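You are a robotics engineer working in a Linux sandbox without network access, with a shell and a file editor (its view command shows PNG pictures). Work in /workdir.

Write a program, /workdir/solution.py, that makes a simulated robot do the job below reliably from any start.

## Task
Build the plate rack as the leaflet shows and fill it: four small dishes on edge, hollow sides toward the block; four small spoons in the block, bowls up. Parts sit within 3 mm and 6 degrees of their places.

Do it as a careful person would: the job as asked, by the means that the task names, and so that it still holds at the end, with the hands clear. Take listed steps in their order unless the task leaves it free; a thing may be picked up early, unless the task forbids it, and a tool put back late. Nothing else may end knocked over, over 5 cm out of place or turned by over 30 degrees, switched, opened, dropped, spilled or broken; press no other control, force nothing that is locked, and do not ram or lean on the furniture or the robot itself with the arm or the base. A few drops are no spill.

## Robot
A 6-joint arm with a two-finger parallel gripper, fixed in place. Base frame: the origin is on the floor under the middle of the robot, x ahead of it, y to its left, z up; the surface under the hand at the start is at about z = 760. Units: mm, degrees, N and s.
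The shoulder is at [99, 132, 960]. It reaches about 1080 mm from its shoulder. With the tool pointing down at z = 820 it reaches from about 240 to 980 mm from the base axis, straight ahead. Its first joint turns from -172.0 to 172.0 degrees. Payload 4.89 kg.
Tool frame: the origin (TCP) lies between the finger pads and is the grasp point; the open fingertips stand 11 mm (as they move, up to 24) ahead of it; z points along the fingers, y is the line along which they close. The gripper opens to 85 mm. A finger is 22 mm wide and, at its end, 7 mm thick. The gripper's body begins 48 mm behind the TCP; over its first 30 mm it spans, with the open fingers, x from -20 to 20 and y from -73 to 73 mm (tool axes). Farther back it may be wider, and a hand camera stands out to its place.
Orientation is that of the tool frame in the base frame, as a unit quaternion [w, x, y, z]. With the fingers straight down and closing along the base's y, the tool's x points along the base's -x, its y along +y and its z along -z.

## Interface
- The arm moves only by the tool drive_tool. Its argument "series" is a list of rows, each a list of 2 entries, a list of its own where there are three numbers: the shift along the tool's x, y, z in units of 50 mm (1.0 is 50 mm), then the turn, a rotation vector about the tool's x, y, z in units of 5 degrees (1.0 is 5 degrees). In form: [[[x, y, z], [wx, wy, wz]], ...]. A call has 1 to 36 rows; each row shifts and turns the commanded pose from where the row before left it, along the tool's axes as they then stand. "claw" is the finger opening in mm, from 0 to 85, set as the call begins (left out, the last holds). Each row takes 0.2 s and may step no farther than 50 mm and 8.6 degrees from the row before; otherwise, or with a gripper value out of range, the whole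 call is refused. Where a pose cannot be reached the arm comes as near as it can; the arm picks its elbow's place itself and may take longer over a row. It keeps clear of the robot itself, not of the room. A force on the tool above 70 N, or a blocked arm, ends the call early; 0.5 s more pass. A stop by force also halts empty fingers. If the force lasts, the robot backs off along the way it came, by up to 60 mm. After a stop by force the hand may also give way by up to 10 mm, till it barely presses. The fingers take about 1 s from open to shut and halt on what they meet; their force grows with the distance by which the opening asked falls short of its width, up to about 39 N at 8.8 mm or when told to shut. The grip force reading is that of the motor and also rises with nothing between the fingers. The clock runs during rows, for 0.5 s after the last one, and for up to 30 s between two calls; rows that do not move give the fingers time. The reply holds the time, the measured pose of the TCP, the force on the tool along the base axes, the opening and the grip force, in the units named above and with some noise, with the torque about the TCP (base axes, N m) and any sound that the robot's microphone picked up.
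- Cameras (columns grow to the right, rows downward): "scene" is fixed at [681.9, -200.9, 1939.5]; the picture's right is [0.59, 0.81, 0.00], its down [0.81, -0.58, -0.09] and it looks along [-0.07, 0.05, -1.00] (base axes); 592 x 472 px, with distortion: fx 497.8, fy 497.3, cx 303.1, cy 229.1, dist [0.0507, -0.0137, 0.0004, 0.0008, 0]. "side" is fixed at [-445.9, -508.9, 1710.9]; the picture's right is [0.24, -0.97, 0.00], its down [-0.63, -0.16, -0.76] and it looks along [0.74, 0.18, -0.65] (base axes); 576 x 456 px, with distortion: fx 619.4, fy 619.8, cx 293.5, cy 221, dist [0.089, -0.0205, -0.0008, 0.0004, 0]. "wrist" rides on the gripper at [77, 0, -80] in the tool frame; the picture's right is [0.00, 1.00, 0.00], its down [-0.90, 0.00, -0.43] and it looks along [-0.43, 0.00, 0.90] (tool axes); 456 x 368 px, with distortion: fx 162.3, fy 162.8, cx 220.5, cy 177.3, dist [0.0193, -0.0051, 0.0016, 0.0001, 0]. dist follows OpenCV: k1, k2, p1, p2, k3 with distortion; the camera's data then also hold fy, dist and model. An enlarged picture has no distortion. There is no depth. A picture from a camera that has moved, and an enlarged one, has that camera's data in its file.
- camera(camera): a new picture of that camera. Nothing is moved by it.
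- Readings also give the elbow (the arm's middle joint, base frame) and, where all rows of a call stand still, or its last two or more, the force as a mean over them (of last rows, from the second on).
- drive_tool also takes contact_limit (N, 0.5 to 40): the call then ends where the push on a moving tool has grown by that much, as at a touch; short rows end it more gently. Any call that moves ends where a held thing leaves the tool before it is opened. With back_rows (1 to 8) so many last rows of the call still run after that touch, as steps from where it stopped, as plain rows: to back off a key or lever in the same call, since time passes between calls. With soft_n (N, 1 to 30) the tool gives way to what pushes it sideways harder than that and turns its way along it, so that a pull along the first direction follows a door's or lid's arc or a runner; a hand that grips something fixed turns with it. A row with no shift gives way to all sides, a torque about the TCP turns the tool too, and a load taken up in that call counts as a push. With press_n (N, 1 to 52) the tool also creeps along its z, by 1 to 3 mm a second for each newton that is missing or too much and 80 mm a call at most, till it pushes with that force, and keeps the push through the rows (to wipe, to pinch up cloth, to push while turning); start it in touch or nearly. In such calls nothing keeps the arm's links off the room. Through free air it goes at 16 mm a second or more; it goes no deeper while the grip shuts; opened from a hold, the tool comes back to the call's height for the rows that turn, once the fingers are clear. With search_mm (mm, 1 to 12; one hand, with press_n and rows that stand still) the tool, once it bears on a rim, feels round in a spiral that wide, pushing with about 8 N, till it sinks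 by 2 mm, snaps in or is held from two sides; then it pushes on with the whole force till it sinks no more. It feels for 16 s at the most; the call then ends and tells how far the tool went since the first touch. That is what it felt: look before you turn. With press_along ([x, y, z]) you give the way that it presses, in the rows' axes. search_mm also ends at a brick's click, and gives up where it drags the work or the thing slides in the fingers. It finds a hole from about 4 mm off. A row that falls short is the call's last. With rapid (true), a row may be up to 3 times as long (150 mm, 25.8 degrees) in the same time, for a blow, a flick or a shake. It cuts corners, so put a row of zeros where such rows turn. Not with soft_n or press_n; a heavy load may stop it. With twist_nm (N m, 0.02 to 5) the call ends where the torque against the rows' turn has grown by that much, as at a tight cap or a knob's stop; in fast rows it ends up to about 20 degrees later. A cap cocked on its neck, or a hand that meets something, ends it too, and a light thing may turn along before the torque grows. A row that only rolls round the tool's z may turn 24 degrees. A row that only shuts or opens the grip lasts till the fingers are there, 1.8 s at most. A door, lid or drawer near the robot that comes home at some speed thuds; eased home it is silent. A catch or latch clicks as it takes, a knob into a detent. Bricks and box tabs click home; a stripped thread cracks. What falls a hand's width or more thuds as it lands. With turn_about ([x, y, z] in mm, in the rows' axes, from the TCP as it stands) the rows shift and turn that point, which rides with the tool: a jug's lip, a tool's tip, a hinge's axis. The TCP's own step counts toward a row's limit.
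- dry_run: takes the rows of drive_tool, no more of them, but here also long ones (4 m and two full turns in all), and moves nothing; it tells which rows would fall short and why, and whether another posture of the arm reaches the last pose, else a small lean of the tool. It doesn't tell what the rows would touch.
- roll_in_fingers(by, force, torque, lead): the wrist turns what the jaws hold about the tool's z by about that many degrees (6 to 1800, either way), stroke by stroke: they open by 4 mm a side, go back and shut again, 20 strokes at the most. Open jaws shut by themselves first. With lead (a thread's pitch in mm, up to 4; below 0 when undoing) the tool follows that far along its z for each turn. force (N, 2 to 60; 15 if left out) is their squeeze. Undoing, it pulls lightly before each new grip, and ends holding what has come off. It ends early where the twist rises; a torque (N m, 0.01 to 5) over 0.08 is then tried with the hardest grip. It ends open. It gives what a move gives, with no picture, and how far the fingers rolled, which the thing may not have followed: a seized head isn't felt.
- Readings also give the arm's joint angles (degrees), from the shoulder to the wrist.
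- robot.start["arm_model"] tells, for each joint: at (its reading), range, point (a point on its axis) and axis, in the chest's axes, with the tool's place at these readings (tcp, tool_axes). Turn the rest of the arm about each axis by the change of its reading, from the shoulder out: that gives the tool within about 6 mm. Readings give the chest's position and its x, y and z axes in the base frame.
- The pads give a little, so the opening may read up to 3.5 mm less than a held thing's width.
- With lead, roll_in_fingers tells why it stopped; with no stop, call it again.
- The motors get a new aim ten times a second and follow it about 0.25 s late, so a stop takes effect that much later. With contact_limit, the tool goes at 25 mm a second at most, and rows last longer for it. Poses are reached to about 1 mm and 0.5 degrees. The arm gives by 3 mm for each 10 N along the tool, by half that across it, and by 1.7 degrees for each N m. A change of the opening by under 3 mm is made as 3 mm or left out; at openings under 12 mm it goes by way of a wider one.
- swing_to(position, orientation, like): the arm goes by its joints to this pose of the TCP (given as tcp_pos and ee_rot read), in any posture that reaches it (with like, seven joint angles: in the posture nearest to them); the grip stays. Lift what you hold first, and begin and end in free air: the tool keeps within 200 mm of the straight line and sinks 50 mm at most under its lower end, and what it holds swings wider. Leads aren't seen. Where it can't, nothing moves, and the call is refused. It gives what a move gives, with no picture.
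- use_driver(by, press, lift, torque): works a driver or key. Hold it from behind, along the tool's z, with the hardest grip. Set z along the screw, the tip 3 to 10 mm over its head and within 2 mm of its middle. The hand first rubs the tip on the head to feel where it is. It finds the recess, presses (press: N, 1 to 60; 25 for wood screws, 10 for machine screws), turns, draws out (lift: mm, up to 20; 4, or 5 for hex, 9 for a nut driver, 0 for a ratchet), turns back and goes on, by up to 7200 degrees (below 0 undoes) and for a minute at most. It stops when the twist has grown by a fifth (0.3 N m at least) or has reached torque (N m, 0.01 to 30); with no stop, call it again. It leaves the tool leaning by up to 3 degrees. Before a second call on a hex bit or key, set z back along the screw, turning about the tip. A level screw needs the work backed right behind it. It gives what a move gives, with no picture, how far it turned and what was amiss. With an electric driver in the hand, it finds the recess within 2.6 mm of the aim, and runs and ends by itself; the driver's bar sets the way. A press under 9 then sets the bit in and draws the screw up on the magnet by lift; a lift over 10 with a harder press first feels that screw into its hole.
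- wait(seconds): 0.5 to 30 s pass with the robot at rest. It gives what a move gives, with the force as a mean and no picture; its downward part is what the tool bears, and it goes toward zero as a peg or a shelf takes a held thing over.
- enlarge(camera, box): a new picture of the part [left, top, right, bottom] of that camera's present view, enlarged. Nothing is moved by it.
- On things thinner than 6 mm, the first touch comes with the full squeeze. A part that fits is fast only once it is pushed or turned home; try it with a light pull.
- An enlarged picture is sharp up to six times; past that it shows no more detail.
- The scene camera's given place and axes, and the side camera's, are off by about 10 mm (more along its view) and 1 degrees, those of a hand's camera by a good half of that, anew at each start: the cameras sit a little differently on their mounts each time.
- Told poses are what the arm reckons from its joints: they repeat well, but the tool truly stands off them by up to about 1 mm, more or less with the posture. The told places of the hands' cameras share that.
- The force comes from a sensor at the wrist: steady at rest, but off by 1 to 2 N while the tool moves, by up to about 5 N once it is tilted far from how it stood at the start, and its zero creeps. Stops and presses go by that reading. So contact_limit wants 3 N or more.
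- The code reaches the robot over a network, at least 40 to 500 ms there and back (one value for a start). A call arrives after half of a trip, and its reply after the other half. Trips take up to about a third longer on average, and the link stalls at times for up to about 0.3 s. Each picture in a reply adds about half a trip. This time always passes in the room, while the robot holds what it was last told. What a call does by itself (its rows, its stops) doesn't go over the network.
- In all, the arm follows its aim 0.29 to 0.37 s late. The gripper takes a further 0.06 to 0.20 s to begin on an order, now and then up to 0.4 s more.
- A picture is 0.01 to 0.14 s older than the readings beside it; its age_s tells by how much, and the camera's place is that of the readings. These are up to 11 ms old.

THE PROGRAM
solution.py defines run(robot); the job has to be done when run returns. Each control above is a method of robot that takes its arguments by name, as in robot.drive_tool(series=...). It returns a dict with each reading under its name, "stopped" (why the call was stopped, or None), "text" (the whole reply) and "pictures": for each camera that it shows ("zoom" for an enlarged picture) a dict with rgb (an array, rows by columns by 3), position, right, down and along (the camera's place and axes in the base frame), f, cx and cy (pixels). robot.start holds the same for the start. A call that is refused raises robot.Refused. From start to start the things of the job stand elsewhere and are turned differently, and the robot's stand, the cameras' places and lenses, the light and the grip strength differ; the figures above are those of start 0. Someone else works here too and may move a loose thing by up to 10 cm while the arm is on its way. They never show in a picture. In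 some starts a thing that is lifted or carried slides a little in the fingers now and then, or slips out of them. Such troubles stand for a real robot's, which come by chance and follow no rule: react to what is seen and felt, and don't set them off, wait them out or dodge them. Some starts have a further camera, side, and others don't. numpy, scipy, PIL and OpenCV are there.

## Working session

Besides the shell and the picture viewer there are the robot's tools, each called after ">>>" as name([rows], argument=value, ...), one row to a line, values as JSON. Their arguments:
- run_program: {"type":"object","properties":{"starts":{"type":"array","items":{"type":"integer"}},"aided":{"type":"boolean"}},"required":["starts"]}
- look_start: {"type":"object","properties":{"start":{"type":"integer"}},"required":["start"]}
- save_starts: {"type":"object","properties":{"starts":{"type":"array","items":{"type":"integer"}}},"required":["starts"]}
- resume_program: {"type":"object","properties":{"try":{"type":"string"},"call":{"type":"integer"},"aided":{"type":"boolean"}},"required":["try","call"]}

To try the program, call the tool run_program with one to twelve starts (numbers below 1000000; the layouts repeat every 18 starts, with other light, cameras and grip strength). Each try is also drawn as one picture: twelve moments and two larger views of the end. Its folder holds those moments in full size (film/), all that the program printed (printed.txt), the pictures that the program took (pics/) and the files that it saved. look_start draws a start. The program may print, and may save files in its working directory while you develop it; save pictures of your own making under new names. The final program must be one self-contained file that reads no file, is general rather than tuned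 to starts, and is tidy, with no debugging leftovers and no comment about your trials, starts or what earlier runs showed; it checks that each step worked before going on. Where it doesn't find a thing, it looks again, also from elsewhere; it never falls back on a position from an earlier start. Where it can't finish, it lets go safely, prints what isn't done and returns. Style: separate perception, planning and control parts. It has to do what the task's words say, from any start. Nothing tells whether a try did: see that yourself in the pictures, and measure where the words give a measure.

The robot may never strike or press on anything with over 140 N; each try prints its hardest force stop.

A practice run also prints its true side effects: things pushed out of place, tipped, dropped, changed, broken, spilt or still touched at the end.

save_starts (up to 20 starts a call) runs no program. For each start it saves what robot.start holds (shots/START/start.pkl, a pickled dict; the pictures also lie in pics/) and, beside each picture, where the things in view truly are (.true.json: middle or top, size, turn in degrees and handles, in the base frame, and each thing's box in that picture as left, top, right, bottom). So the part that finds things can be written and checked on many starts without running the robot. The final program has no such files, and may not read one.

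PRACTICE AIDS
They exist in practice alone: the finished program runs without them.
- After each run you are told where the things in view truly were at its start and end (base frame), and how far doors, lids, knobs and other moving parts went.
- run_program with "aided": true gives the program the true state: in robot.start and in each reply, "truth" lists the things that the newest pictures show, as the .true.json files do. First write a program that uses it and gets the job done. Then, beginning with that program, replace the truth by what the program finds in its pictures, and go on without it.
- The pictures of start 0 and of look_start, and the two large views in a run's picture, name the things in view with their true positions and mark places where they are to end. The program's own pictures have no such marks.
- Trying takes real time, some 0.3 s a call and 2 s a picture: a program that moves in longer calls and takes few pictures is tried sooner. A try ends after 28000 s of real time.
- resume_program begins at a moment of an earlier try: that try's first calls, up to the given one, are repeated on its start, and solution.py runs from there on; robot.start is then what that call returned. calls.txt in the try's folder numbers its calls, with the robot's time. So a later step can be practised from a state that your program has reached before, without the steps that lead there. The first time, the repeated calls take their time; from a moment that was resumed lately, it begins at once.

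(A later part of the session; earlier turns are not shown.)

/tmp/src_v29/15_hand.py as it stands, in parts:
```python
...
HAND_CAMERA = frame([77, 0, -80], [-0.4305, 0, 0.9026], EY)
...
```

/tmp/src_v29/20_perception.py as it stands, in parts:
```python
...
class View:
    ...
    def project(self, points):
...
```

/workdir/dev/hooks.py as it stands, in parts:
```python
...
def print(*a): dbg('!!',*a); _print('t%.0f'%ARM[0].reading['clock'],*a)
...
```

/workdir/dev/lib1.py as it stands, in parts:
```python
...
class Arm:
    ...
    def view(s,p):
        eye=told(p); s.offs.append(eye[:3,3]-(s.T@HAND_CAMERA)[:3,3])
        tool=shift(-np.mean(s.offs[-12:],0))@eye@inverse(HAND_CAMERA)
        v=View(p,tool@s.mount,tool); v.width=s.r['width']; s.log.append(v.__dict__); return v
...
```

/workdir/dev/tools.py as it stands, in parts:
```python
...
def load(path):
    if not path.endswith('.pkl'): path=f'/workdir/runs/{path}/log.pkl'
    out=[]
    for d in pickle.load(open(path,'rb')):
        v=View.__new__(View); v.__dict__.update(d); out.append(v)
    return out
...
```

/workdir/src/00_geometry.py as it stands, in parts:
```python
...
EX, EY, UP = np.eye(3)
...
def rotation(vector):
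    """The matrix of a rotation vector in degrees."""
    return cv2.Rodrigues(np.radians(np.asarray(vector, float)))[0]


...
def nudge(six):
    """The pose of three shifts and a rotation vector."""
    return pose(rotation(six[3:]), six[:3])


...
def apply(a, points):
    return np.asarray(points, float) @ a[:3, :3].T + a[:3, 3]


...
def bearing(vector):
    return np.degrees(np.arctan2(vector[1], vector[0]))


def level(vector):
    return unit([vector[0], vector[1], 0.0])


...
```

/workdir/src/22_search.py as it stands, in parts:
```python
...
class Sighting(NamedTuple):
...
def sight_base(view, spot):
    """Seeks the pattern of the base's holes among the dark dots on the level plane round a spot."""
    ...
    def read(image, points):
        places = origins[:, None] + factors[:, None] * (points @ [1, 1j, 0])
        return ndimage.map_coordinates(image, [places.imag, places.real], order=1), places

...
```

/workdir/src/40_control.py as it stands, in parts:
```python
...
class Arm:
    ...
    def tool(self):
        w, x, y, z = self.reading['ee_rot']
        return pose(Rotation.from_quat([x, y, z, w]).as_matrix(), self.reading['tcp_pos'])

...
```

```bash
cd /workdir; cat > dev/t31.py <<'E'
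exec(open('dev/tools.py').read().split("if __name__")[0])
def study(run,idx,spot):
    L=load(run); S=[sight_base(L[i],np.array(spot,float)) for i in idx]; S=[s for s in S if s]; F=[s.view.focal.copy() for s in S]; base=S[0].pose
    for name,mask in (('plain',[]),('focal',[10]),('tilt',[11,12]),('scale',[13]),('armscale',[14,15,16]),('sag',[17])):
        free=list(range(10))+mask
        def errors(x):
            st=np.zeros(18); st[free]=x; mount=HAND_CAMERA@nudge(st[:6]); w=base@nudge([*st[6:9],st[11],st[12],st[9]]); P=[st[:6]/[30,30,30,5,5,5],st[8:9]/10]
            for s,f in zip(S,F):
                v=s.view; T=v.tool.copy(); p=T[:3,3]-[99,132,960]; T[:3,3]+=(T[:3,3]-base[:3,3]-350*UP)*st[14:17]/100; T[:3,:3]=rotation(np.cross(UP,level(p))*st[17]*(np.hypot(*p[:2])-550)/300)@T[:3,:3]
                v.eye=T@mount; v.focal=f*(1+st[10]/100); d=np.linalg.norm(v.eye[:3,3]-w[:3,3]); P.append(((v.project(apply(w,s.holes*(1+st[13]/100)))-s.pixels)*d/v.focal).ravel())
            errors.w=w
            return np.concatenate(P)
        r=least_squares(errors,np.zeros(len(free))); e=errors(r.x); print(run,name,'%.2f'%np.percentile(abs(e),90),r.x[:6],r.x[10:],errors.w[:3,3],'%.1f'%bearing(errors.w[:3,0]))
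study('030_start30',[0,1,2,3,4,5],[455,-271,780]); study('030_start28',[0,1,2,3,4,5],[509,-269,780])
E
python3 dev/t31.py; grep -h calibrated runs/0{27,29,30}_*/debug.txt | cut -c1-130
```

```text
030_start30 plain 1.68 [-6.5  -1.97 11.82  0.24  1.05  0.26] [] [ 454.77 -271.12  779.5 ] -130.5
030_start30 focal 1.63 [-6.97 -1.42  8.27  0.32  1.13  0.2 ] [0.96] [ 454.78 -271.11  779.52] -130.5
030_start30 tilt 1.62 [-6.33 -1.86 11.83  0.26  1.03  0.25] [-0.12  0.09] [ 454.79 -271.13  779.39] -130.5
030_start30 scale 1.63 [-7.15 -5.95 22.25  0.21  1.14  0.32] [-2.42] [ 454.71 -271.18  779.43] -130.6
030_start30 armscale 1.25 [-8.65 -6.34 13.12 -0.15  1.16  0.67] [ 1.14  0.37 -0.89] [ 454.76 -271.17  777.  ] -130.8
030_start30 sag 1.67 [-6.41 -2.02 11.85  0.24  1.04  0.27] [-0.01] [ 454.77 -271.11  779.43] -130.5
030_start28 plain 0.36 [-3.98  4.86 -9.48 -0.31 -0.16 -0.24] [] [ 509.72 -267.43  779.66] -135.1
030_start28 focal 0.36 [ -4.03   4.99 -10.28  -0.29  -0.16  -0.22] [0.21] [ 509.72 -267.43  779.67] -135.1
030_start28 tilt 0.35 [-3.86  4.76 -9.51 -0.32 -0.18 -0.23] [-0.09  0.08] [ 509.72 -267.44  779.57] -135.1
030_start28 scale 0.36 [-3.81  4.44 -8.28 -0.31 -0.19 -0.23] [-0.27] [ 509.72 -267.41  779.66] -135.1
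030_start28 armscale 0.31 [-3.85  3.86 -8.62 -0.37 -0.23 -0.12] [ 0.38  0.22 -1.67] [ 509.66 -267.51  778.41] -135.2
030_start28 sag 0.35 [-3.83  4.76 -9.32 -0.3  -0.18 -0.26] [-0.04] [ 509.72 -267.44  779.43] -135.1
t41 calibrated [10, 10, 10, 10, 10] [-0.26 -0.37  7.33] [-0.63 -0.1  -0.04] base [ 605.77 -215.96  779.95] -131.90 err 0.26
t138 calibrated [10, 10, 10, 9, 9] [0.02 0.25 6.89] [-0.63 -0.08 -0.34] base [ 606.15 -215.54  780.09] -131.61 err 0.23
t43 calibrated [10, 10, 10, 10, 10] [-8.14  1.45 -1.01] [-0.11  0.88 -0.19] base [ 525.43 -201.64  780.24] -143.94 err 0.43
t142 calibrated [10, 10, 10, 10, 9] [-4.19  1.28 -2.04] [-0.16  0.27  0.15] base [ 525.98 -201.9   780.52] -144.45 err 0.27
t37 calibrated [10, 10, 10, 10, 10] [ 2.92  5.33 -0.79] [ 0.56 -0.54  0.48] base [ 650.36 -338.79  780.17] -135.77 err 0.34
t120 calibrated [9, 10, 10, 9, 9] [ 2.73  5.92 -1.19] [ 0.62 -0.36  0.13] base [ 650.32 -339.41  780.13] -135.34 err 0.24
t44 calibrated [10, 10, 10, 10, 10] [-2.03 -0.62 -0.56] [ 0.1  -0.73  0.33] base [ 684.76 -303.26  779.78] -135.52 err 0.24
t146 calibrated [10, 10, 10, 9, 9] [-2.94 -0.02 -0.28] [ 0.21 -0.6   0.18] base [ 685.14 -303.81  779.21] -135.31 err 0.27
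t37 calibrated [10, 10, 10, 10, 10] [ 5.13  0.7  -2.8 ] [-0.08 -0.48  0.52] base [ 533.82 -215.88  779.95] -138.33 err 0.26
t124 calibrated [10, 10, 10, 9, 9] [ 6.64  1.   -3.57] [-0.08 -0.82  0.74] base [ 533.57 -215.93  780.  ] -138.65 err 0.23
t38 calibrated [10, 10, 10, 10, 10] [-2.09  8.65 -0.07] [0.44 0.35 0.26] base [ 545.5  -233.81  781.49] -135.28 err 0.18
t121 calibrated [10, 9, 10, 9, 9] [-0.54  9.5  -0.07] [0.49 0.15 0.3 ] base [ 545.77 -234.27  781.42] -135.38 err 0.25
t45 calibrated [10, 10, 10, 10, 10] [4.11 2.54 2.99] [-0.43  0.06 -0.13] base [ 509.07 -268.26  780.34] -134.72 err 0.32
t153 calibrated [10, 10, 10, 9, 9] [5.65 2.27 2.57] [-0.49 -0.3   0.33] base [ 509.17 -268.49  780.26] -135.27 err 0.23
t42 calibrated [10, 10, 10, 10, 10] [-0.3   4.37  1.22] [-0.09  0.76 -0.09] base [ 579.92 -266.97  779.89] -135.11 err 0.25
t141 calibrated [10, 10, 10, 9, 9] [0.51 4.76 0.47] [-0.14  0.65 -0.1 ] base [ 580.05 -267.65  780.12] -135.15 err 0.28
t41 calibrated [10, 10, 10, 10, 10] [ -2.21  -3.14 -10.97] [-0.26 -0.19  0.34] base [ 614.94 -162.65  780.12] -135.30 err 0.24
t137 calibrated [10, 10, 10, 9, 9] [ -2.76  -1.86 -10.62] [-0.06 -0.09  0.28] base [ 614.85 -162.67  779.67] -135.20 err 0.21
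t37 calibrated [10, 10, 10, 10, 10] [-4.5   4.36 -9.71] [-0.38  0.08 -0.72] base [ 509.77 -267.36  779.68] -134.56 err 0.39
t121 calibrated [9, 10, 10, 9, 9] [-3.35  4.77 -9.87] [-0.37 -0.21 -0.47] base [ 509.37 -267.98  779.58] -134.90 err 0.27
t39 calibrated [10, 10, 10, 10, 10] [-5.32 -2.08  2.25] [ 0.25  0.75 -0.13] base [ 612.69 -225.34  779.48] -135.84 err 0.20
t132 calibrated [10, 10, 10, 9, 9] [-4.16 -2.44  1.29] [0.16 0.44 0.27] base [ 612.66 -224.83  779.84] -136.31 err 0.19
t43 calibrated [10, 10, 10, 10, 10] [-5.06 -4.01 11.64] [0.01 0.5  1.27] base [ 455.07 -271.19  778.35] -131.70 err 2.03
t87 calibrated [10, 10, 10, 10, 10] [-7.56 -4.86 11.37] [-0.06  1.03  0.68] base [ 454.8  -271.17  778.45] -130.93 err 1.81
t131 calibrated [10, 10, 10, 10, 10] [-5.93 -4.66 11.04] [-0.07  0.74  0.89] base [ 454.8  -271.11  778.69] -131.25 err 1.97
t176 calibrated [10, 10, 10, 10, 10] [-5.56 -3.94 11.62] [0.03 0.62 1.11] base [ 454.81 -271.04  778.51] -131.49 err 1.88
t53 calibrated [10, 10, 10, 10, 10] [-3.35 -1.74 -0.95] [-0.05  0.19 -0.03] base [ 638.73 -245.67  779.85] -139.88 err 0.28
t142 calibrated [10, 10, 10, 9, 9] [-2.93 -1.78 -1.65] [-0.09 -0.07  0.64] base [ 638.53 -245.44  779.71] -140.58 err 0.29
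t41 calibrated [10, 10, 10, 10, 10] [-8.38 -2.1  17.64] [-0.23 -0.35  0.69] base [ 570.66 -262.62  780.21] -139.09 err 0.32
t137 calibrated [10, 9, 9, 9] [-8.07 -1.66 17.04] [-0.23 -0.28  0.48] base [ 570.92 -262.78  780.18] -138.83 err 0.27
t35 calibrated [10, 10, 10, 10, 10] [  2.42   0.34 -10.14] [ 0.   -0.19 -0.03] base [ 629.36 -259.02  779.82] -136.00 err 0.17
t117 calibrated [10, 10, 10, 9, 9] [  3.04  -0.16 -10.91] [-0.12 -0.36  0.21] base [ 629.17 -258.97  779.93] -136.29 err 0.21
```

```bash
cd /workdir; ls; ls src dev runs | head -120; wc -l src/*.py
```

```text
dev
mont.py
pics
runs
shots
solution.py
src
start0
tab.py
dev:
ba.py
body10.py
body11.py
cal3.pkl
e1.py
e10.py
e11.py
e12.py
e13.py
e14.py
e15.py
e2.py
e3.py
e4.py
e5.py
e6.py
e7.py
e8.py
e9.py
embed.py
feas.py
fit.py
he0.npy
head.py
hooks.py
kin.py
lib0.py
lib1.py
mk.sh
none.py
ortho.py
resume.py
t1.py
t10.py
t11.py
t12.py
t13.py
t14.py
t15.py
t16.py
t17.py
t18.py
t19.py
t2.py
t20.py
t21.py
t22.py
t23.py
t24.py
t25.py
t26.py
t27.py
t28.py
t29.py
t3.py
t30.py
t31.py
t4.py
t5.py
t6.py
t7.py
t8.py
t9.py
tools.py
x1.py
x2.py
x3.py

runs:
002_start0
003_start14
004_start9
005_start0
006_start0
007_start0
008_start0
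008_start12
008_start6
009_start12
009_start6
010_start0
010_start3
010_start6
011_start6
012_start6
013_start6
014_start6
015_start6
016_start6
017_start6
018_start12
018_start13
018_start16
018_start2
018_start3
018_start9
019_start12
019_start13
019_start9
020_start11
020_start12
020_start3
020_start4
020_start8
020_start9
021_start12
021_start3
021_start9
022_start12
022_start3
022_start6
022_start9
023_start12
023_start3
023_start9
024_start3
025_start9
026_start0
026_start1
  117 src/00_geometry.py
  194 src/10_parts.py
   27 src/15_hand.py
  171 src/20_perception.py
  238 src/22_search.py
  418 src/30_planning.py
  152 src/40_control.py
  198 src/50_scout.py
  203 src/60_build.py
 1718 total
```

```bash
cd /workdir; cat src/00_geometry.py src/10_parts.py src/15_hand.py
```

```text
"""Builds the plate rack of the leaflet and fills it with four dishes and four spoons.

Lengths are in mm, angles in degrees, forces in N.  A pose is a 4 x 4 matrix; without
further words it is given in the robot's base frame.
"""
import itertools
from functools import cached_property
from typing import Callable, NamedTuple

import cv2
import numpy as np
from scipy import fft, ndimage
from scipy.optimize import least_squares
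from scipy.spatial.distance import cdist
from scipy.spatial.transform import Rotation

TABLE, BOARD = 760, 8   # the height of the table, and that of the boards which may lie on it

# ----------------------------------------------------------------------------------------
# Geometry
# ----------------------------------------------------------------------------------------

EX, EY, UP = np.eye(3)


def unit(vector):
    vector = np.asarray(vector, float)
    return vector / np.linalg.norm(vector, axis=-1, keepdims=True)


def pose(rotation=np.eye(3), place=(0, 0, 0)):
    result = np.eye(4)
    result[:3, :3] = rotation
    result[:3, 3] = place
    return result


def rotation(vector):
    """The matrix of a rotation vector in degrees."""
    return cv2.Rodrigues(np.radians(np.asarray(vector, float)))[0]


def rotation_vector(matrix):
    return Rotation.from_matrix(matrix[:3, :3]).as_rotvec(degrees=True)


def shift(*vector):
    return pose(place=np.ravel(vector))


def turn(axis, degrees):
    return pose(rotation(unit(axis) * degrees))


def nudge(six):
    """The pose of three shifts and a rotation vector."""
    return pose(rotation(six[3:]), six[:3])


def inverse(a):
    return pose(a[:3, :3].T, -a[:3, :3].T @ a[:3, 3])


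def apply(a, points):
    return np.asarray(points, float) @ a[:3, :3].T + a[:3, 3]


def frame(place, z, x):
    """A pose whose z axis is z and whose x axis is as near to x as can be."""
    z = unit(z)
    x = unit(np.asarray(x, float) - z * np.dot(x, z))
    return pose(np.c_[x, np.cross(z, x), z], place)


def heading(degrees):
    return np.array([np.cos(np.radians(degrees)), np.sin(np.radians(degrees)), 0.0])


def bearing(vector):
    return np.degrees(np.arctan2(vector[1], vector[0]))


def level(vector):
    return unit([vector[0], vector[1], 0.0])


def angle_between(a, b):
    return np.degrees(np.arccos(np.clip(np.dot(unit(a), unit(b)), -1, 1)))


def apart(a, b):
    """The distance and the angle between two poses."""
    return np.linalg.norm(a[:3, 3] - b[:3, 3]), np.linalg.norm(rotation_vector(inverse(a) @ b))


def blend(a, b, share):
    spin = rotation_vector(inverse(a) @ b)
    return pose(a[:3, :3] @ rotation(spin * share), a[:3, 3] + share * (b[:3, 3] - a[:3, 3]))


def corners(*ranges):
    return np.array(list(itertools.product(*ranges)), float)


def line(a, b, step, spin):
    """Poses from a to b that are at most this step and this turn apart."""
    distance, angle = apart(a, b)
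    count = int(max(1, np.ceil(distance / step), np.ceil(angle / spin)))
    return [blend(a, b, (i + 1) / count) for i in range(count)]


def lines(poses, step, spin):
    return [between for a, b in zip(poses, poses[1:]) for between in line(a, b, step, spin)]


def turn_at(point, axis, degrees):
    return shift(point) @ turn(axis, degrees) @ shift(-np.asarray(point))


# ----------------------------------------------------------------------------------------
# The parts: their outlines, their bulk and their places on the rack
# ----------------------------------------------------------------------------------------
# An outline has one row for each spot on an edge: place, direction, and a wire's radius.


def polyline(points, step, radius=0.0, closed=False):
    points, rows = np.asarray(points, float), []
    for a, b in zip(points, np.roll(points, -1, 0) if closed else points[1:]):
        count = max(1, round(np.linalg.norm(b - a) / step))
        rows += [np.r_[a + (b - a) * (i + 0.5) / count, unit(b - a), radius] for i in range(count)]
    return np.array(rows)


def arc(centre, first, second, count, begin=0, end=360, radius=0.0):
    """Part of the ellipse with the half axes first and second."""
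    angles = np.radians(begin + (np.arange(count) + 0.5) / count * (end - begin))[:, None]
    cos, sin = np.cos(angles), np.sin(angles)
    return np.c_[centre + cos * first + sin * second, unit(cos * second - sin * first), np.full(count, radius)]


def rectangle(centre, half_x, half_y, step):
    signs = np.array([[-1, -1, 0], [1, -1, 0], [1, 1, 0], [-1, 1, 0]])
    return polyline(centre + signs * [half_x, half_y, 0], step, closed=True)


def moved_outline(a, rows):
    return np.c_[apply(a, rows[:, :3]), rows[:, 3:6] @ a[:3, :3].T, rows[:, 6]]


def balls(points, radius):
    return np.c_[points, np.full(len(points), float(radius))]


def beads(a, b, count, radius):
    return balls(np.linspace(a, b, count), radius)


def moved_balls(a, spheres):
    return np.c_[apply(a, spheres[:, :3]), spheres[:, 3]]


class Solid(NamedTuple):
    """A box, or a cylinder about z if it is a disc."""
    pose: np.ndarray
    half: tuple
    disc: bool = False


def distances(spheres, solids):
    """How far each ball is from the nearest solid."""
    if not solids:
        return np.full(len(spheres), np.inf)
    poses = np.array([solid.pose for solid in solids])
    half = np.array([solid.half for solid in solids], float)
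    discs = np.array([solid.disc for solid in solids])
    local = np.abs((spheres[:, :3] - poses[:, None, :3, 3]) @ poses[:, :3, :3])
    local[discs, :, 0] = np.hypot(local[discs, :, 0], local[discs, :, 1])
    local[discs, :, 1] = 0
    beyond = local - half[:, None]
    gaps = np.linalg.norm(np.maximum(beyond, 0), axis=2) + np.minimum(beyond.max(2), 0)
    return gaps.min(0) - spheres[:, 3]


class Kind:
    """A kind of thing: its outline, solids for when it stands, and balls for when it is carried."""

    def __init__(self, name, outline, solids, spheres=None, twin=None):
        self.name, self.outline, self.solids, self.balls = name, outline, solids, spheres
        self.twins = [np.eye(4)] if twin is None else [np.eye(4), turn(twin, 180)]
        self.middle = (outline[:, :3].min(0) + outline[:, :3].max(0)) / 2
        self.normal = np.linalg.svd(outline[:, :3] - outline[:, :3].mean(0), full_matrices=False)[2][2]

    def hull(self, where, margin=0.0):
        """The corners of a box round a thing of this kind."""
        points = self.outline[:, :3]
        return apply(where, corners(*zip(points.min(0) - margin, points.max(0) + margin)))

    def bulk(self, where):
        return [solid._replace(pose=where @ solid.pose) for solid in self.solids]

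    def lowest(self, where):
        return min(solid.pose[2, 3] - np.abs(solid.pose[2, :3]) @ solid.half for solid in self.bulk(where))


# The base: origin in the middle of its top, x toward the dowels.
BASE_HEIGHT, HOLE_Y, HOLE_RADIUS, HOLE_DEPTH = 20, 58, 3.2, 14
DOWEL_X, DOWEL_Y, DOWEL_HEIGHT = 90, 35, 12
DIVIDER_ROW = (-125, -95, -65, -35, -5)
HOLES = corners(DIVIDER_ROW, [-HOLE_Y, HOLE_Y], [0])
BASE = Kind('base', rectangle((0, 0, 0), 150, 75, 7), [Solid(shift(0, 0, -10), (150, 75, 10))]
            + [Solid(shift(DOWEL_X, y, 6), (4, 4, 6), True) for y in (-DOWEL_Y, DOWEL_Y)], twin=UP)


def base_silhouette(eye):
    """The base's outline from an eye given in its axes: where a side shows, its lower edge."""
    rows = BASE.outline.copy()
    rows[((eye - rows[:, :3]) * np.cross(rows[:, 3:6], UP)).sum(1) > 0, 2] -= BASE_HEIGHT
    return rows


# A divider: origin in the middle of its top bar, x along the bar, legs down.
WIRE, LEG, CROSSBAR = 2.8, 127, 78
WIRES = np.r_[
    polyline([[-48, 0, 0], [48, 0, 0]], 5, WIRE),
    polyline([[-54, 0, -CROSSBAR], [54, 0, -CROSSBAR]], 6, WIRE),
    polyline([[-58, 0, -11], [-58, 0, 5 - LEG]], 6, WIRE),
    polyline([[58, 0, -11], [58, 0, 5 - LEG]], 6, WIRE),
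    arc([48, 0, -10], 10 * EX, 10 * UP, 3, 0, 90, WIRE),
    arc([-48, 0, -10], 10 * EX, 10 * UP, 3, 90, 180, WIRE)]
DIVIDER = Kind('divider', WIRES, [Solid(shift(0, 0, -62), (61, 3, 65))],
               balls(np.r_[WIRES[::2, :3], corners([-58, 58], [0], [4 - LEG])], 4), UP)
SOCKETS = Solid(shift(0, 0, -118), (70, 18, 10))

# The block: origin in the middle of its top, x along its row of slots.
BLOCK_HEIGHT, BLOCK_WIDTH, SLOT_DEPTH = 60, 40, 44
SLOT_ROW = (-45, -15, 15, 45)
BLOCK = Kind('block', np.concatenate(
    [rectangle((0, 0, 0), 60, 20, 4)] + [rectangle((x, 0, 0), 2.5, 6.3, 3) for x in SLOT_ROW]),
    [Solid(shift(0, 0, -30), (60, 20, 30))],
    balls(corners([-52, -26, 0, 26, 52], [-12, 12], [-8, -30, -52]), 12), UP)

# A dish: origin in the middle of its rim, z out of the hollow.
RIM, BRIM, FLOOR, DISH_HEIGHT = 70.5, 58.5, 51, 18
DISH = Kind('dish', arc([0, 0, -0.7], 69.8 * EX, 69.8 * EY, 90),
            [Solid(shift(0, 0, -9), (RIM, RIM, 9), True)],
            np.r_[balls(arc([0, 0, -2], 66 * EX, 66 * EY, 20)[:, :3], 6),
                  balls(arc([0, 0, -10], 44 * EX, 44 * EY, 12)[:, :3], 10)])


def dish_profile(eye):
    """What shows of a dish from an eye in its rim's plane, given in its axes: its wall's sides and its floor."""
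    facing, half = bearing(eye), np.degrees(np.arccos(BRIM / np.hypot(*eye[:2])))
    walls = [polyline([BRIM * heading(degrees) - 1.5 * UP, FLOOR * heading(degrees) - DISH_HEIGHT * UP], 1.5)[1:-1]
             for degrees in (facing - half, facing + half)]
    return np.concatenate(walls + [arc(-DISH_HEIGHT * UP, FLOOR * EX, FLOOR * EY, 24, facing - half + 12, facing + half - 12)])


# A spoon: origin in its middle, x toward the bowl, z across its flat.
SPOON_END, HANDLE_WIDTH, BOWL = 68, 11, ([47.7, 0, 1.1], 20.4 * EX, 13.1 * EY)
SPOON = Kind('spoon', np.concatenate(
    [polyline([[30, 3.5 * s, 1], [-12, 5.5 * s, 1], [-65.5, 5.5 * s, 1], [-68, 3.5 * s, 1], [-68, 0, 1]], 3)
     for s in (1, -1)] + [arc(*BOWL, 28, -155, 155)]),
    [Solid(shift(-19, 0, 0), (49, 5.5, 1.5)), Solid(shift(48.5, 0, 0), (19.5, 13, 3))],
    np.r_[balls(corners(range(-63, 40, 14), [0], [0]), 6), balls(corners([42, 56], [0], [0]), 13)], EX)

# What shows of a spoon between the fingers: the handle's two ends and the shoulders of the bowl.
HELD_SPOON = np.concatenate(
    [polyline(np.multiply(points, [1, side, 1]), step) for side in (1, -1) for points, step in (
        ([[-36, 5.5, 1], [-65.5, 5.5, 1]], 2), ([[-68, 3.5, 1], [-68, 0, 1]], 0.8),
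        ([[10, 4.45, 1], [26, 3.7, 1]], 2), ([[30, 2.5, 1], [30, 0, 1]], 0.8))]
    + [arc(*BOWL, 4, *ends) for ends in ((143, 160), (-160, -143))])

# The leaflet on its stand: origin in the middle of its foot, x to its right, y toward its back.
# Its outline is the boldest of its print: the base in the plan view and in the six pictures.
SHEET, LEAFLET_HEIGHT = turn(EX, 60), 266
PICTURED_BASES = ((-138.5, 171, 1), (-38, 150.5, 1), (63, 158, 1), (163.5, 149.5, 1), (-139, 25, 1), (-7.5, 19, 1.5))
LEAFLET = Kind('leaflet', moved_outline(SHEET, np.concatenate(
    [rectangle((126, 70.3, 0), 25.8, 51.6, 6)]
    + [polyline([x, y, 0] + size * np.array([[-57.7, 33, 0], [0, 0, 0], [33.5, 14.2, 0]]), 6)
       for x, y, size in PICTURED_BASES])),
    [Solid(SHEET @ shift(0, 154, -3), (214, 154, 6)), Solid(shift(0, 170, 110), (210, 40, 110))])


class Place:
    """Where on the base the leaflet wants a part, and the height below which it is hidden there."""

    def __init__(self, kind, where, sunk=0):
        self.kind, self.pose, self.sunk = kind, where, sunk


# The leaflet's steps, in their order.
STEPS = [
    [Place(DIVIDER, frame([x, 0, LEG - HOLE_DEPTH], UP, EY)) for x in DIVIDER_ROW],
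    [Place(BLOCK, frame([DOWEL_X, 0, BLOCK_HEIGHT], UP, EY))],
    [Place(DISH, frame([x + 22.7, 0, RIM], EX, UP)) for x in DIVIDER_ROW[-2::-1]],
    [Place(SPOON, frame([DOWEL_X, y, BLOCK_HEIGHT - SLOT_DEPTH + SPOON_END], EY, UP), BLOCK_HEIGHT) for y in SLOT_ROW]]
PLACES = [place for step in STEPS for place in step]


def above(height, where, rows):
    """The rows of an outline that lie above a height when it has that pose."""
    return rows[apply(where, rows[:, :3])[:, 2] > height]


def rack_outline(built, eye):
    """What shows well of the rack from an eye given in the base's axes: base, free holes and block."""
    parts = [base_silhouette(eye)]
    for place in STEPS[0]:
        if place not in built:
            parts += [arc([place.pose[0, 3], y, 0], HOLE_RADIUS * EX, HOLE_RADIUS * EY, 8) for y in (-HOLE_Y, HOLE_Y)]
    return np.concatenate(parts + [moved_outline(place.pose, BLOCK.outline) for place in built if place.kind is BLOCK])


# ----------------------------------------------------------------------------------------
# The hand, in the tool's axes
# ----------------------------------------------------------------------------------------

FINGER_WIDTH, FINGER_THICKNESS = 22, 7
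TOOL_DOWN = pose(np.diag([-1.0, 1.0, -1.0]))
HAND_CAMERA = frame([77, 0, -80], [-0.4305, 0, 0.9026], EY)
PALM = np.r_[beads([0, 0, -262], [0, 0, -92], 8, 43),
             beads([0, -48, -66], [0, 48, -66], 7, 23),
             beads([0, -22, -38], [0, 22, -38], 3, 17),
             beads([45, 0, -118], [80, 0, -92], 2, 32)]


def fingertip(opening):
    """How far the fingertips stand ahead of the tool's origin: they swing on links."""
    return np.sqrt(57.5 ** 2 - (opening / 2 - 5.6) ** 2) - 32.9


def fingers(opening):
    return balls(corners([-5, 5], [-opening / 2 - 5, opening / 2 + 5], fingertip(opening) - np.arange(8, 50, 12)), 8.5)


def finger_corners(opening):
    outside = opening / 2 + FINGER_THICKNESS
    return corners([-FINGER_WIDTH / 2, FINGER_WIDTH / 2], [-outside, outside], [fingertip(opening)])
```

```bash
cd /workdir; cat src/20_perception.py src/22_search.py
```

```text
# ----------------------------------------------------------------------------------------
# Perception: cameras, and outlines fitted to the edges in their pictures
# ----------------------------------------------------------------------------------------


def sample(image, pixels):
    pixels = pixels.astype(np.float32)
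    return cv2.remap(image, pixels[..., 0], pixels[..., 1], cv2.INTER_LINEAR, borderMode=cv2.BORDER_CONSTANT)


def gradients(rgb):
    """The slopes of brightness and colour along a picture's columns and rows."""
    light = np.sqrt(cv2.GaussianBlur(rgb.astype(np.float32), (0, 0), 0.8) + 4)
    mix = (2 * light - light.mean(2, keepdims=True)) / np.float32(np.sqrt(3))
    return [cv2.Sobel(mix, cv2.CV_32F, dx, 1 - dx, ksize=3) / 8 for dx in (1, 0)]


class View:
    """A picture with its camera's pose; one from the hand also knows the tool's pose and opening."""

    def __init__(self, picture, eye, tool=None, opening=None):
        self.rgb = np.ascontiguousarray(np.asarray(picture['rgb'])[..., :3])
        self.eye, self.tool, self.opening = eye, tool, opening
        self.size = np.array(self.rgb.shape[1::-1])
        self.focal = np.array([picture['f'], picture.get('fy', picture['f'])])
        self.centre = np.array([picture['cx'], picture['cy']])
        self.lens = np.asarray(picture.get('dist', np.zeros(5)), float)

    @cached_property
    def slopes(self):
        return gradients(self.rgb)

    def project(self, points):
        local = apply(inverse(self.eye), points)
        flat = local[..., :2] / np.maximum(local[..., 2:], 1.0)
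        if self.lens.any():
            k1, k2, p1, p2, k3 = self.lens
            x, y = flat[..., 0], flat[..., 1]
            square = np.minimum(x * x + y * y, 4.0)
            gain = 1 + square * (k1 + square * (k2 + square * k3))
            flat = np.stack([x * gain + 2 * p1 * x * y + p2 * (square + 2 * x * x),
                             y * gain + 2 * p2 * x * y + p1 * (square + 2 * y * y)], -1)
        return self.centre + self.focal * flat

    def on_plane(self, pixels, plane):
        """Where the pixels' rays meet the x-y plane of a pose."""
        flat = (np.atleast_2d(pixels) - self.centre) / self.focal
        if self.lens.any():
            flat = cv2.undistortPoints(flat[:, None], np.eye(3), self.lens)[:, 0]
        rays = np.c_[flat, np.ones(len(flat))] @ self.eye[:3, :3].T
        lengths = (plane[:3, 3] - self.eye[:3, 3]) @ plane[:3, 2] / (rays @ plane[:3, 2])
        return self.eye[:3, 3] + rays * lengths[:, None]

    def shows(self, points):
        """Which points are in the picture and not behind the fingers."""
        pixels = self.project(points)
        shown = (pixels > 2).all(-1) & (pixels < self.size - 3).all(-1)
        shown &= unit(points - self.eye[:3, 3]) @ self.eye[:3, 2] > 0.3
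        if self.opening is None:
            return shown
        local, eye = (apply(inverse(self.tool), p) for p in (points, self.eye[:3, 3]))
        for x in (13, 6, 0, -6, -12):
            share = (x - eye[0]) / np.minimum(local[..., 0] - eye[0], -1e-6)
            crossing = eye + share[..., None] * (local - eye)
            back = fingertip(self.opening) - crossing[..., 2]
            aside = np.abs(crossing[..., 1]) - self.opening / 2
            thickness = np.interp(back, [6, 8, 36, 42, 50], [9.5, 16, 18, 40, 70])
            shown &= ~((share < 1) & (back > -2) & (aside < thickness) & ((aside > -1.5) | (back > 36)))
        return shown


def edge_strength(slopes, normals, floor=0.15):
    """From 0 to 1, how clearly the slopes run across an edge and not along it."""
    slope_x, slope_y = slopes
    x, y = normals[..., :1], normals[..., 1:]
    across = np.linalg.norm(slope_x * x + slope_y * y, axis=-1)
    along = np.linalg.norm(slope_y * x - slope_x * y, axis=-1)
    excess = np.maximum(across - along, 0)
    return 0.9 * excess ** 2 / (excess ** 2 + floor ** 2) + 0.1 * np.minimum(excess, 1)


def nearby_edges(view, rows, reach, keep=5):
    """For the shown rows of a placed outline: which they are, the way across them, and the
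    offsets and strengths of the best edges along that way."""
    points, tangents, radii = rows[:, :3], rows[:, 3:6], rows[:, 6:]
    across = np.cross(tangents, unit(points - view.eye[:3, 3]))
    sines = np.linalg.norm(across, axis=1)
    across /= sines[:, None] + 1e-9
    shown = (sines > 0.12) & view.shows(points + across * radii) & view.shows(points - across * radii)
    points, tangents, radii, across = points[shown], tangents[shown], radii[shown], across[shown]
    if not shown.any():
        return shown, across, np.zeros((0, keep)), np.zeros((0, keep))
    pixels = view.project(points)
    along = unit(view.project(points + 0.1 * tangents) - pixels)[:, None]
    normals = along[..., ::-1] * [1, -1]
    scales = ((view.project(points + 0.1 * across) - pixels) * normals[:, 0]).sum(1, keepdims=True) / 0.1
    step = min(0.7 / np.median(np.abs(scales)), reach / 3)
    offsets = np.arange(-np.ceil(reach / step) - 1, np.ceil(reach / step) + 2) * step

    def slopes(aside):
        spots = pixels[:, None] + (scales * (offsets + aside))[..., None] * normals
        return np.array([sum(sample(slope, spots + k * along) for k in (-2, 0, 2)) / 3 for slope in view.slopes])

    if radii.any():
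        left, right = slopes(radii), slopes(-radii)
        profile = np.sqrt(edge_strength(left, normals) * edge_strength(right, normals))
        profile = np.minimum(profile, edge_strength((left - right) / 2, normals))
    else:
        profile = edge_strength(slopes(0), normals)
    before, here, after = profile[:, :-2], profile[:, 1:-1], profile[:, 2:]
    peaks = np.where((here > before) & (here >= after), here, 0)
    best = np.argsort(-peaks * (1 - 0.2 * np.abs(offsets[1:-1]) / reach), axis=1)[:, :keep]
    before, here, after, peaks = (np.take_along_axis(a, best, 1) for a in (before, here, after, peaks))
    between = np.clip(0.5 * (before - after) / np.minimum(before - 2 * here + after, -1e-9), -0.5, 0.5)
    return shown, across, offsets[1:-1][best] + step * between, peaks


class Fit(NamedTuple):
    """A pose, how well the shown outline lies on edges there (0 to 1), and how much of it was shown."""
    pose: np.ndarray
    quality: float
    shown: int


def fit(views, outline, guess, spread, reaches=(8, 3, 1.5), tolerance=0.5, about=None):
    """Moves an outline onto the pictures' edges.

    The spread tells how far the guess may be off, as three shifts and three turns in the axes
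    of the pose 'about' (the guess itself if there is none).
    """
    about = guess if about is None else about
    own, lengthwise = inverse(about) @ guess, np.abs(outline[:, 3]) > 0.7
    outline = moved_outline(own, outline)
    basis = np.diag(np.asarray(spread, float))[np.asarray(spread) > 0]
    state, identity, chance = np.zeros(len(basis)), np.eye(len(basis)), np.random.default_rng(0)
    for reach in reaches:
        rows = moved_outline(about @ nudge(state @ basis), outline)
        motions = np.stack([apply(about @ nudge((state + 1e-3 * e) @ basis), outline[:, :3]) - rows[:, :3]
                            for e in identity], -1) / 1e-3
        found = [nearby_edges(view, rows, reach) for view in views]
        slopes = np.concatenate([np.einsum('ni,nik->nk', across, motions[shown]) for shown, across, _, _ in found])
        offsets = np.concatenate([edges[2] for edges in found]) + (slopes @ state)[:, None]
        weights = np.concatenate([edges[3] for edges in found])
        if len(slopes) < 8 or weights.sum() < 1:
            return Fit(guess, 0.0, len(slopes))

        def support(states, width):
            return weights * np.exp(-0.5 * (((states @ slopes.T)[:, :, None] - offsets) / width) ** 2)

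        def merit(states, width):
            return support(states, width).max(2).sum(1) - (states ** 2).sum(1)

        width, states = max(tolerance, reach / 10), state[None]
        if reach != reaches[-1]:
            picks = chance.choice(offsets.size, (500, len(basis)), p=(weights / weights.sum()).ravel())
            a, b = slopes[picks // offsets.shape[1]], offsets.ravel()[picks][..., None]
            drawn = np.linalg.solve(a.transpose(0, 2, 1) @ a + identity * width ** 2, a.transpose(0, 2, 1) @ b)
            states = np.r_[states, drawn[..., 0]]
            states = states[np.argsort(-merit(states, 2 * width))[:24]]
        for soft in width * np.array([2, 1.5, 1, 1, 1, 1]):
            backing = support(states, soft)
            weight, offset = backing.max(2), offsets[np.arange(len(offsets)), backing.argmax(2)]
            normal = (slopes.T * weight[:, None]) @ slopes + 2 * soft ** 2 * identity
            states = np.linalg.solve(normal, ((weight * offset) @ slopes)[..., None])[..., 0]
        state = states[np.argmax(merit(states, width))]
    backing = support(state[None], width).max(2)[0]
    lengthwise = np.concatenate([lengthwise[edges[0]] for edges in found])
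    shares = [backing[group].mean() for group in (lengthwise, ~lengthwise) if group.sum() >= 4]
    return Fit(about @ nudge(state @ basis) @ own, len(shares) / np.sum(1 / np.maximum(shares, 1e-6)), len(slopes))


class Survey:
    """Pictures laid onto level planes round a spot, where outlines are sought at any place and turn."""

    CELL = 2.5

    def __init__(self, views, centre, radius):
        self.views, self.spectra = views, {}
        self.count = fft.next_fast_len(int(2 * radius / self.CELL))
        self.corner = np.asarray(centre[:2], float) - self.count * self.CELL / 2

    def spectrum(self, height):
        """The transform of the edges on one plane, as complex numbers with twice their direction."""
        if height not in self.spectra:
            few = self.count // 6
            steps = ((np.arange(few) + 0.5) * self.count / few - 0.5) * self.CELL
            x, y = np.meshgrid(self.corner[0] + steps, self.corner[1] + steps)
            points = np.dstack([x, y, np.full_like(x, height)])
            total, cover = np.zeros((self.count, self.count), np.complex64), 0.15
            for view in self.views:
                squareness = unit(view.eye[:3, 3] - points)[..., 2]
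                pixels, weight = (cv2.resize(a.astype(np.float32), total.shape)
                                  for a in (view.project(points), view.shows(points) * squareness ** 3))
                slope_x, slope_y = gradients(sample(view.rgb, pixels))
                field = (slope_x + 1j * slope_y) ** 2 @ np.ones(3, np.float32)
                total += weight * field / (np.abs(field) + 0.03)
                cover += weight
            self.spectra[height] = fft.fft2(total / cover)
        return self.spectra[height]

    def candidates(self, outline, rest, turns, count):
        """The likeliest poses of an outline that lies as 'rest' tells, turned about the vertical, with their scores.

        Edges that run on beyond the outline's ends count against it.
        """
        rows = moved_outline(rest, outline)
        rows = rows[np.abs(rows[:, 5]) < 0.95]
        heights = np.round(rest[2, 3] / 4) * 4 + np.round((rows[:, 2] - rest[2, 3]) / 12) * 12
        length, best, best_turn = np.ptp(rows[:, 0]) + 8, -np.inf, 0
        for degrees in turns:
            product = 0
            for height in np.unique(heights):
                template = np.zeros((self.count, self.count), np.complex64)
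                for offset, weight in ((0, 1), (length, -0.25), (-length, -0.25)):
                    layer = moved_outline(turn(UP, degrees) @ shift(offset, 0, 0), rows[heights == height])
                    cells = np.round(layer[:, :2] / self.CELL).astype(int) % self.count
                    np.add.at(template, (cells[:, 1], cells[:, 0]), weight * (layer[:, 4] - 1j * layer[:, 3]) ** 2)
                product = product + self.spectrum(height) * fft.fft2(template).conj()
            score = fft.ifft2(product).real / (rows[:, 3:5] ** 2).sum()
            best, best_turn = np.maximum(best, score), np.where(score > best, degrees, best_turn)
        peaks = np.argwhere(best == ndimage.maximum_filter(best, 9))
        peaks = peaks[np.argsort(-best[tuple(peaks.T)])[:count]]
        return [(best[row, column], shift(*self.corner + self.CELL * np.array([column, row]), 0)
                 @ turn(UP, best_turn[row, column]) @ rest) for row, column in peaks]


class Lie(NamedTuple):
    """A way to lie on the table: the poses above it, the turns to try, how loosely such a pose holds,
    and the least quality of a true fit."""
    poses: list
    turns: range
    spread: tuple
    least: float


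def toppled(bar, tips):
    """The pose of a divider whose top bar and leg tips are at these heights."""
    return shift(0, 0, bar) @ turn(EX, np.degrees(np.arccos((bar - tips) / LEG)))


LAID_OUT = {
    BASE: Lie([shift(0, 0, BASE_HEIGHT)], range(0, 180, 3), (4, 4, 0, 0, 0, 2), 0.45),
    LEAFLET: Lie([np.eye(4)], range(0, 360, 3), (5, 5, 0, 0, 0, 2), 0.45),
    BLOCK: Lie([shift(0, 0, 64)], range(0, 180, 5), (4, 4, 4, 4, 4, 3), 0.52),
    DISH: Lie([shift(0, 0, 25)], range(1), (8, 8, 4, 6, 6, 0), 0.48),
    SPOON: Lie([shift(0, 0, 19)], range(0, 360, 5), (4, 3, 3, 0, 2, 3), 0.55),
    DIVIDER: Lie([shift(0, 0, 134)], range(0, 180, 5), (4, 4, 3, 3, 1, 2), 0.35)}
FALLEN = {
    DIVIDER: Lie([toppled(*heights) for heights in ((4, 4), (16, 16), (28, 28), (28, 4), (4, 28), (52, 14), (76, 14),
                                                    (100, 14), (124, 14))], range(0, 360, 6), (5, 8, 5, 6, 3, 6), 0.42),
    SPOON: Lie([shift(0, 0, height) for height in (3, 11, 23)] + [shift(0, 0, 15) @ turn(EY, degrees) for degrees in (-12, 12)],
               range(0, 360, 5), (4, 3, 5, 0, 5, 3), 0.52)}


class Thing:
    """A thing of some kind in a pose; if it was found in pictures, how it lies and how good the fit was."""

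    def __init__(self, kind, where, lie=None, quality=0.0):
        self.kind, self.pose, self.lie, self.quality = kind, where, lie, quality

    @property
    def points(self):
        return apply(self.pose, self.kind.outline[:, :3])

    def clashes(self, others):
        """Tells whether it shares so much of its edges or of its room with other things that it can't be real."""
        points, akin = self.points, [other.points for other in others if other.kind is self.kind]
        if akin and np.mean(cdist(points, np.concatenate(akin)).min(1) < 6) > 0.25:
            return True
        return np.mean(distances(balls(points, 0), bulk_of(others)) < -5) > 0.05


def bulk_of(things):
    return [solid for thing in things for solid in thing.kind.bulk(thing.pose)]


def lookalikes(kind, where):
    """The pose, and those that are easily taken for it: a divider's crossbar looks like its top bar."""
    return [where, where @ turn_at([0, 0, -CROSSBAR / 2], EX, 180)] if kind is DIVIDER and where[2, 2] < 0.5 else [where]


def examine(views, kind, lie, guess):
    """The thing that far views show near a guess; those that show it edge on are left out, as any long edge fits there."""
    points = apply(guess, kind.outline[:, :3])
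    views = [view for view in views if view.shows(points).mean() > 0.3
             and abs(unit(apply(inverse(guess), view.eye[:3, 3]) - kind.middle) @ kind.normal) > 0.11]
    if len(views) < 2:
        return Thing(kind, guess, lie)
    result = fit(views, kind.outline, guess, lie.spread, (2 * lie.spread[0] + 2, 5, 3), 1.2)
    return Thing(kind, result.pose, lie, result.quality / (1 + 0.3 * len(points) / max(result.shown, 1)))


def find(survey, kind, lie, table, count):
    """The things of a kind that lie in that way in a survey, the surest first."""
    guesses = [entry for rest in lie.poses
               for entry in survey.candidates(kind.outline, shift(0, 0, table) @ rest, lie.turns, count)]
    guesses = sorted(guesses, key=lambda entry: -entry[0])[:count + 3 * len(lie.poses)]
    things = [examine(survey.views, kind, lie, guess) for _, guess in guesses]
    return sorted((thing for thing in things if thing.quality > lie.least), key=lambda thing: -thing.quality)


def fit_rack(views, base, built):
    """The base near the pose that it had."""
    outline = rack_outline(built, apply(inverse(base), np.mean([view.eye[:3, 3] for view in views], axis=0)))
    return fit(views, outline, base, (3, 3, 0, 0, 0, 1))


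def held_outline(kind, eye):
    """What shows of a thing in the fingers, from an eye given in its axes."""
    return dish_profile(eye) if kind is DISH else HELD_SPOON if kind is SPOON else kind.outline


def fit_held(view, kind, where, play):
    """The pose of a thing in the fingers; if it is not near where it sat, it is sought further off."""
    pads = apply(inverse(where) @ view.tool, [[0, 0, fingertip(0) - 6]])
    about, play = where @ shift(kind.outline[cdist(pads, kind.outline[:, :3]).argmin(), :3]), np.array(play)

    def attempt(slip, spread, reaches):
        guess = about @ nudge(slip) @ inverse(about) @ where
        return fit([view], held_outline(kind, apply(inverse(guess), view.eye[:3, 3])), guess, spread, reaches, about=about)

    best = attempt(np.zeros(6), play, (8, 3, 1.5))
    if best.quality < 0.42:
        slips = [np.eye(6)[axis] * degrees for axis in (3, 4, 5) if play[axis] > 1.5 for degrees in range(-48, 49, 12)]
        wide = max((attempt(slip, play * np.where(play > 0.6, 3, 1), (20, 8, 3, 1.5)) for slip in slips),
                   key=lambda result: result.quality * np.sqrt(min(result.shown / max(best.shown, 1), 1)))
        best = wide if wide.quality > best.quality + 0.1 else best
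    return best


STANDING = {DIVIDER: 0.38, BLOCK: 0.38, DISH: 0.4, SPOON: 0.42}


def stands(views, place, base):
    """How well the views show a part in its place on the rack, where it may lean a little."""
    where, kind = base @ place.pose, place.kind
    rows = above(base[2, 3] + (RIM if kind is DISH else place.sunk), where, kind.outline)
    foot = pose(base[:3, :3], [*where[:2, 3], base[2, 3] + place.sunk])
    return fit(views, rows, where, (3 if kind is DISH else 1.5, 1.5, 1.5, 2.5, 2.5, 2), (12, 5, 2), 0.7, about=foot).quality


class Sighting(NamedTuple):
    """The bare base in a picture: its pose, the holes that show, and their middles in that picture."""
    view: View
    pose: np.ndarray
    holes: np.ndarray
    pixels: np.ndarray


def sight_base(view, spot):
    """Seeks the pattern of the base's holes among the dark dots on the level plane round a spot."""
    reach = 330
    origin = spot - [reach, reach, 0]
    cells = np.dstack([*np.meshgrid(*[np.arange(2 * reach)] * 2), np.zeros((2 * reach, 2 * reach))])
    flat = sample(view.rgb, view.project(origin + cells))
    ground = cv2.medianBlur(flat, 21).astype(np.float32) + 1
    wood = (ground[..., 0] > 1.5 * ground[..., 2]).astype(np.float32)
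    dark = wood * np.maximum(1 - flat[..., 0] / ground[..., 0], 0)
    dots = cv2.GaussianBlur(dark, (0, 0), 2) - cv2.GaussianBlur(dark, (0, 0), 4)
    peaks = (dots == ndimage.maximum_filter(dots, 13)) & (dots > 0.03)
    spots = cells[peaks] @ [1, 1j, 0]
    first, second = np.nonzero(np.abs(np.abs(spots - spots[:, None]) / (2 * HOLE_Y) - 1) < 0.06)
    if not 0 < len(first) < 30000:
        return None
    factors = (spots[second] - spots[first]) / (2j * HOLE_Y)
    origins = (spots[first] + spots[second]) / 2 - factors * DIVIDER_ROW[2]

    def read(image, points):
        places = origins[:, None] + factors[:, None] * (points @ [1, 1j, 0])
        return ndimage.map_coordinates(image, [places.imag, places.real], order=1), places

    hits, places = read(np.exp(-(ndimage.distance_transform_edt(~peaks) / 5) ** 2), HOLES)
    wooden = read(wood, corners([-125, -80, -35, 40, 90, 135], [-20, 20], [0]))[0].mean(1)
    best = np.argmax(hits.mean(1) + 0.4 * wooden)
    seen = hits[best] > 0.4
    if seen.sum() < 9 or wooden[best] < 0.6:
        return None
    middles = np.array([dot_middle(dark, [place.real, place.imag]) for place in places[best, seen]])
    where = frame(origin + [origins[best].real, origins[best].imag, 0], UP, [factors[best].real, factors[best].imag, 0])
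    return Sighting(view, where, HOLES[seen], view.project(origin + np.c_[middles, np.zeros(len(middles))]))


def dot_middle(dark, middle):
    offsets = np.dstack(np.meshgrid(*[np.linspace(-8, 8, 33)] * 2))
    for radius in (8, 6, 5, 5):
        patch = sample(dark, middle + offsets) * (np.linalg.norm(offsets, axis=2) < radius)
        weight = np.clip(patch / (patch.max() + 1e-9), 0.25, 0.65) - 0.25
        middle = middle + np.einsum('ij,ijk->k', weight, offsets) / (weight.sum() + 1e-9)
    return middle


def calibrate(sightings, base):
    """The camera's mount and the base's pose that explain the holes in several views, and the error left."""
    def poses(state):
        return HAND_CAMERA @ nudge(state[:6]), base @ nudge([*state[6:9], 0, 0, state[9]])

    def errors(state):
        mount, where = poses(state)
        parts = [state[:6] / [30, 30, 30, 5, 5, 5], state[8:9] / 3]
        for view, _, holes, pixels in sightings:
            view.eye = view.tool @ mount
            distance = np.linalg.norm(view.eye[:3, 3] - apply(where, holes.mean(0)))
            parts.append(((view.project(apply(where, holes)) - pixels) * distance / view.focal).ravel())
        return np.concatenate(parts)

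    state = least_squares(errors, least_squares(errors, np.zeros(10)).x, loss='soft_l1', f_scale=0.3).x
    return *poses(state), np.percentile(np.abs(errors(state)), 90)
```

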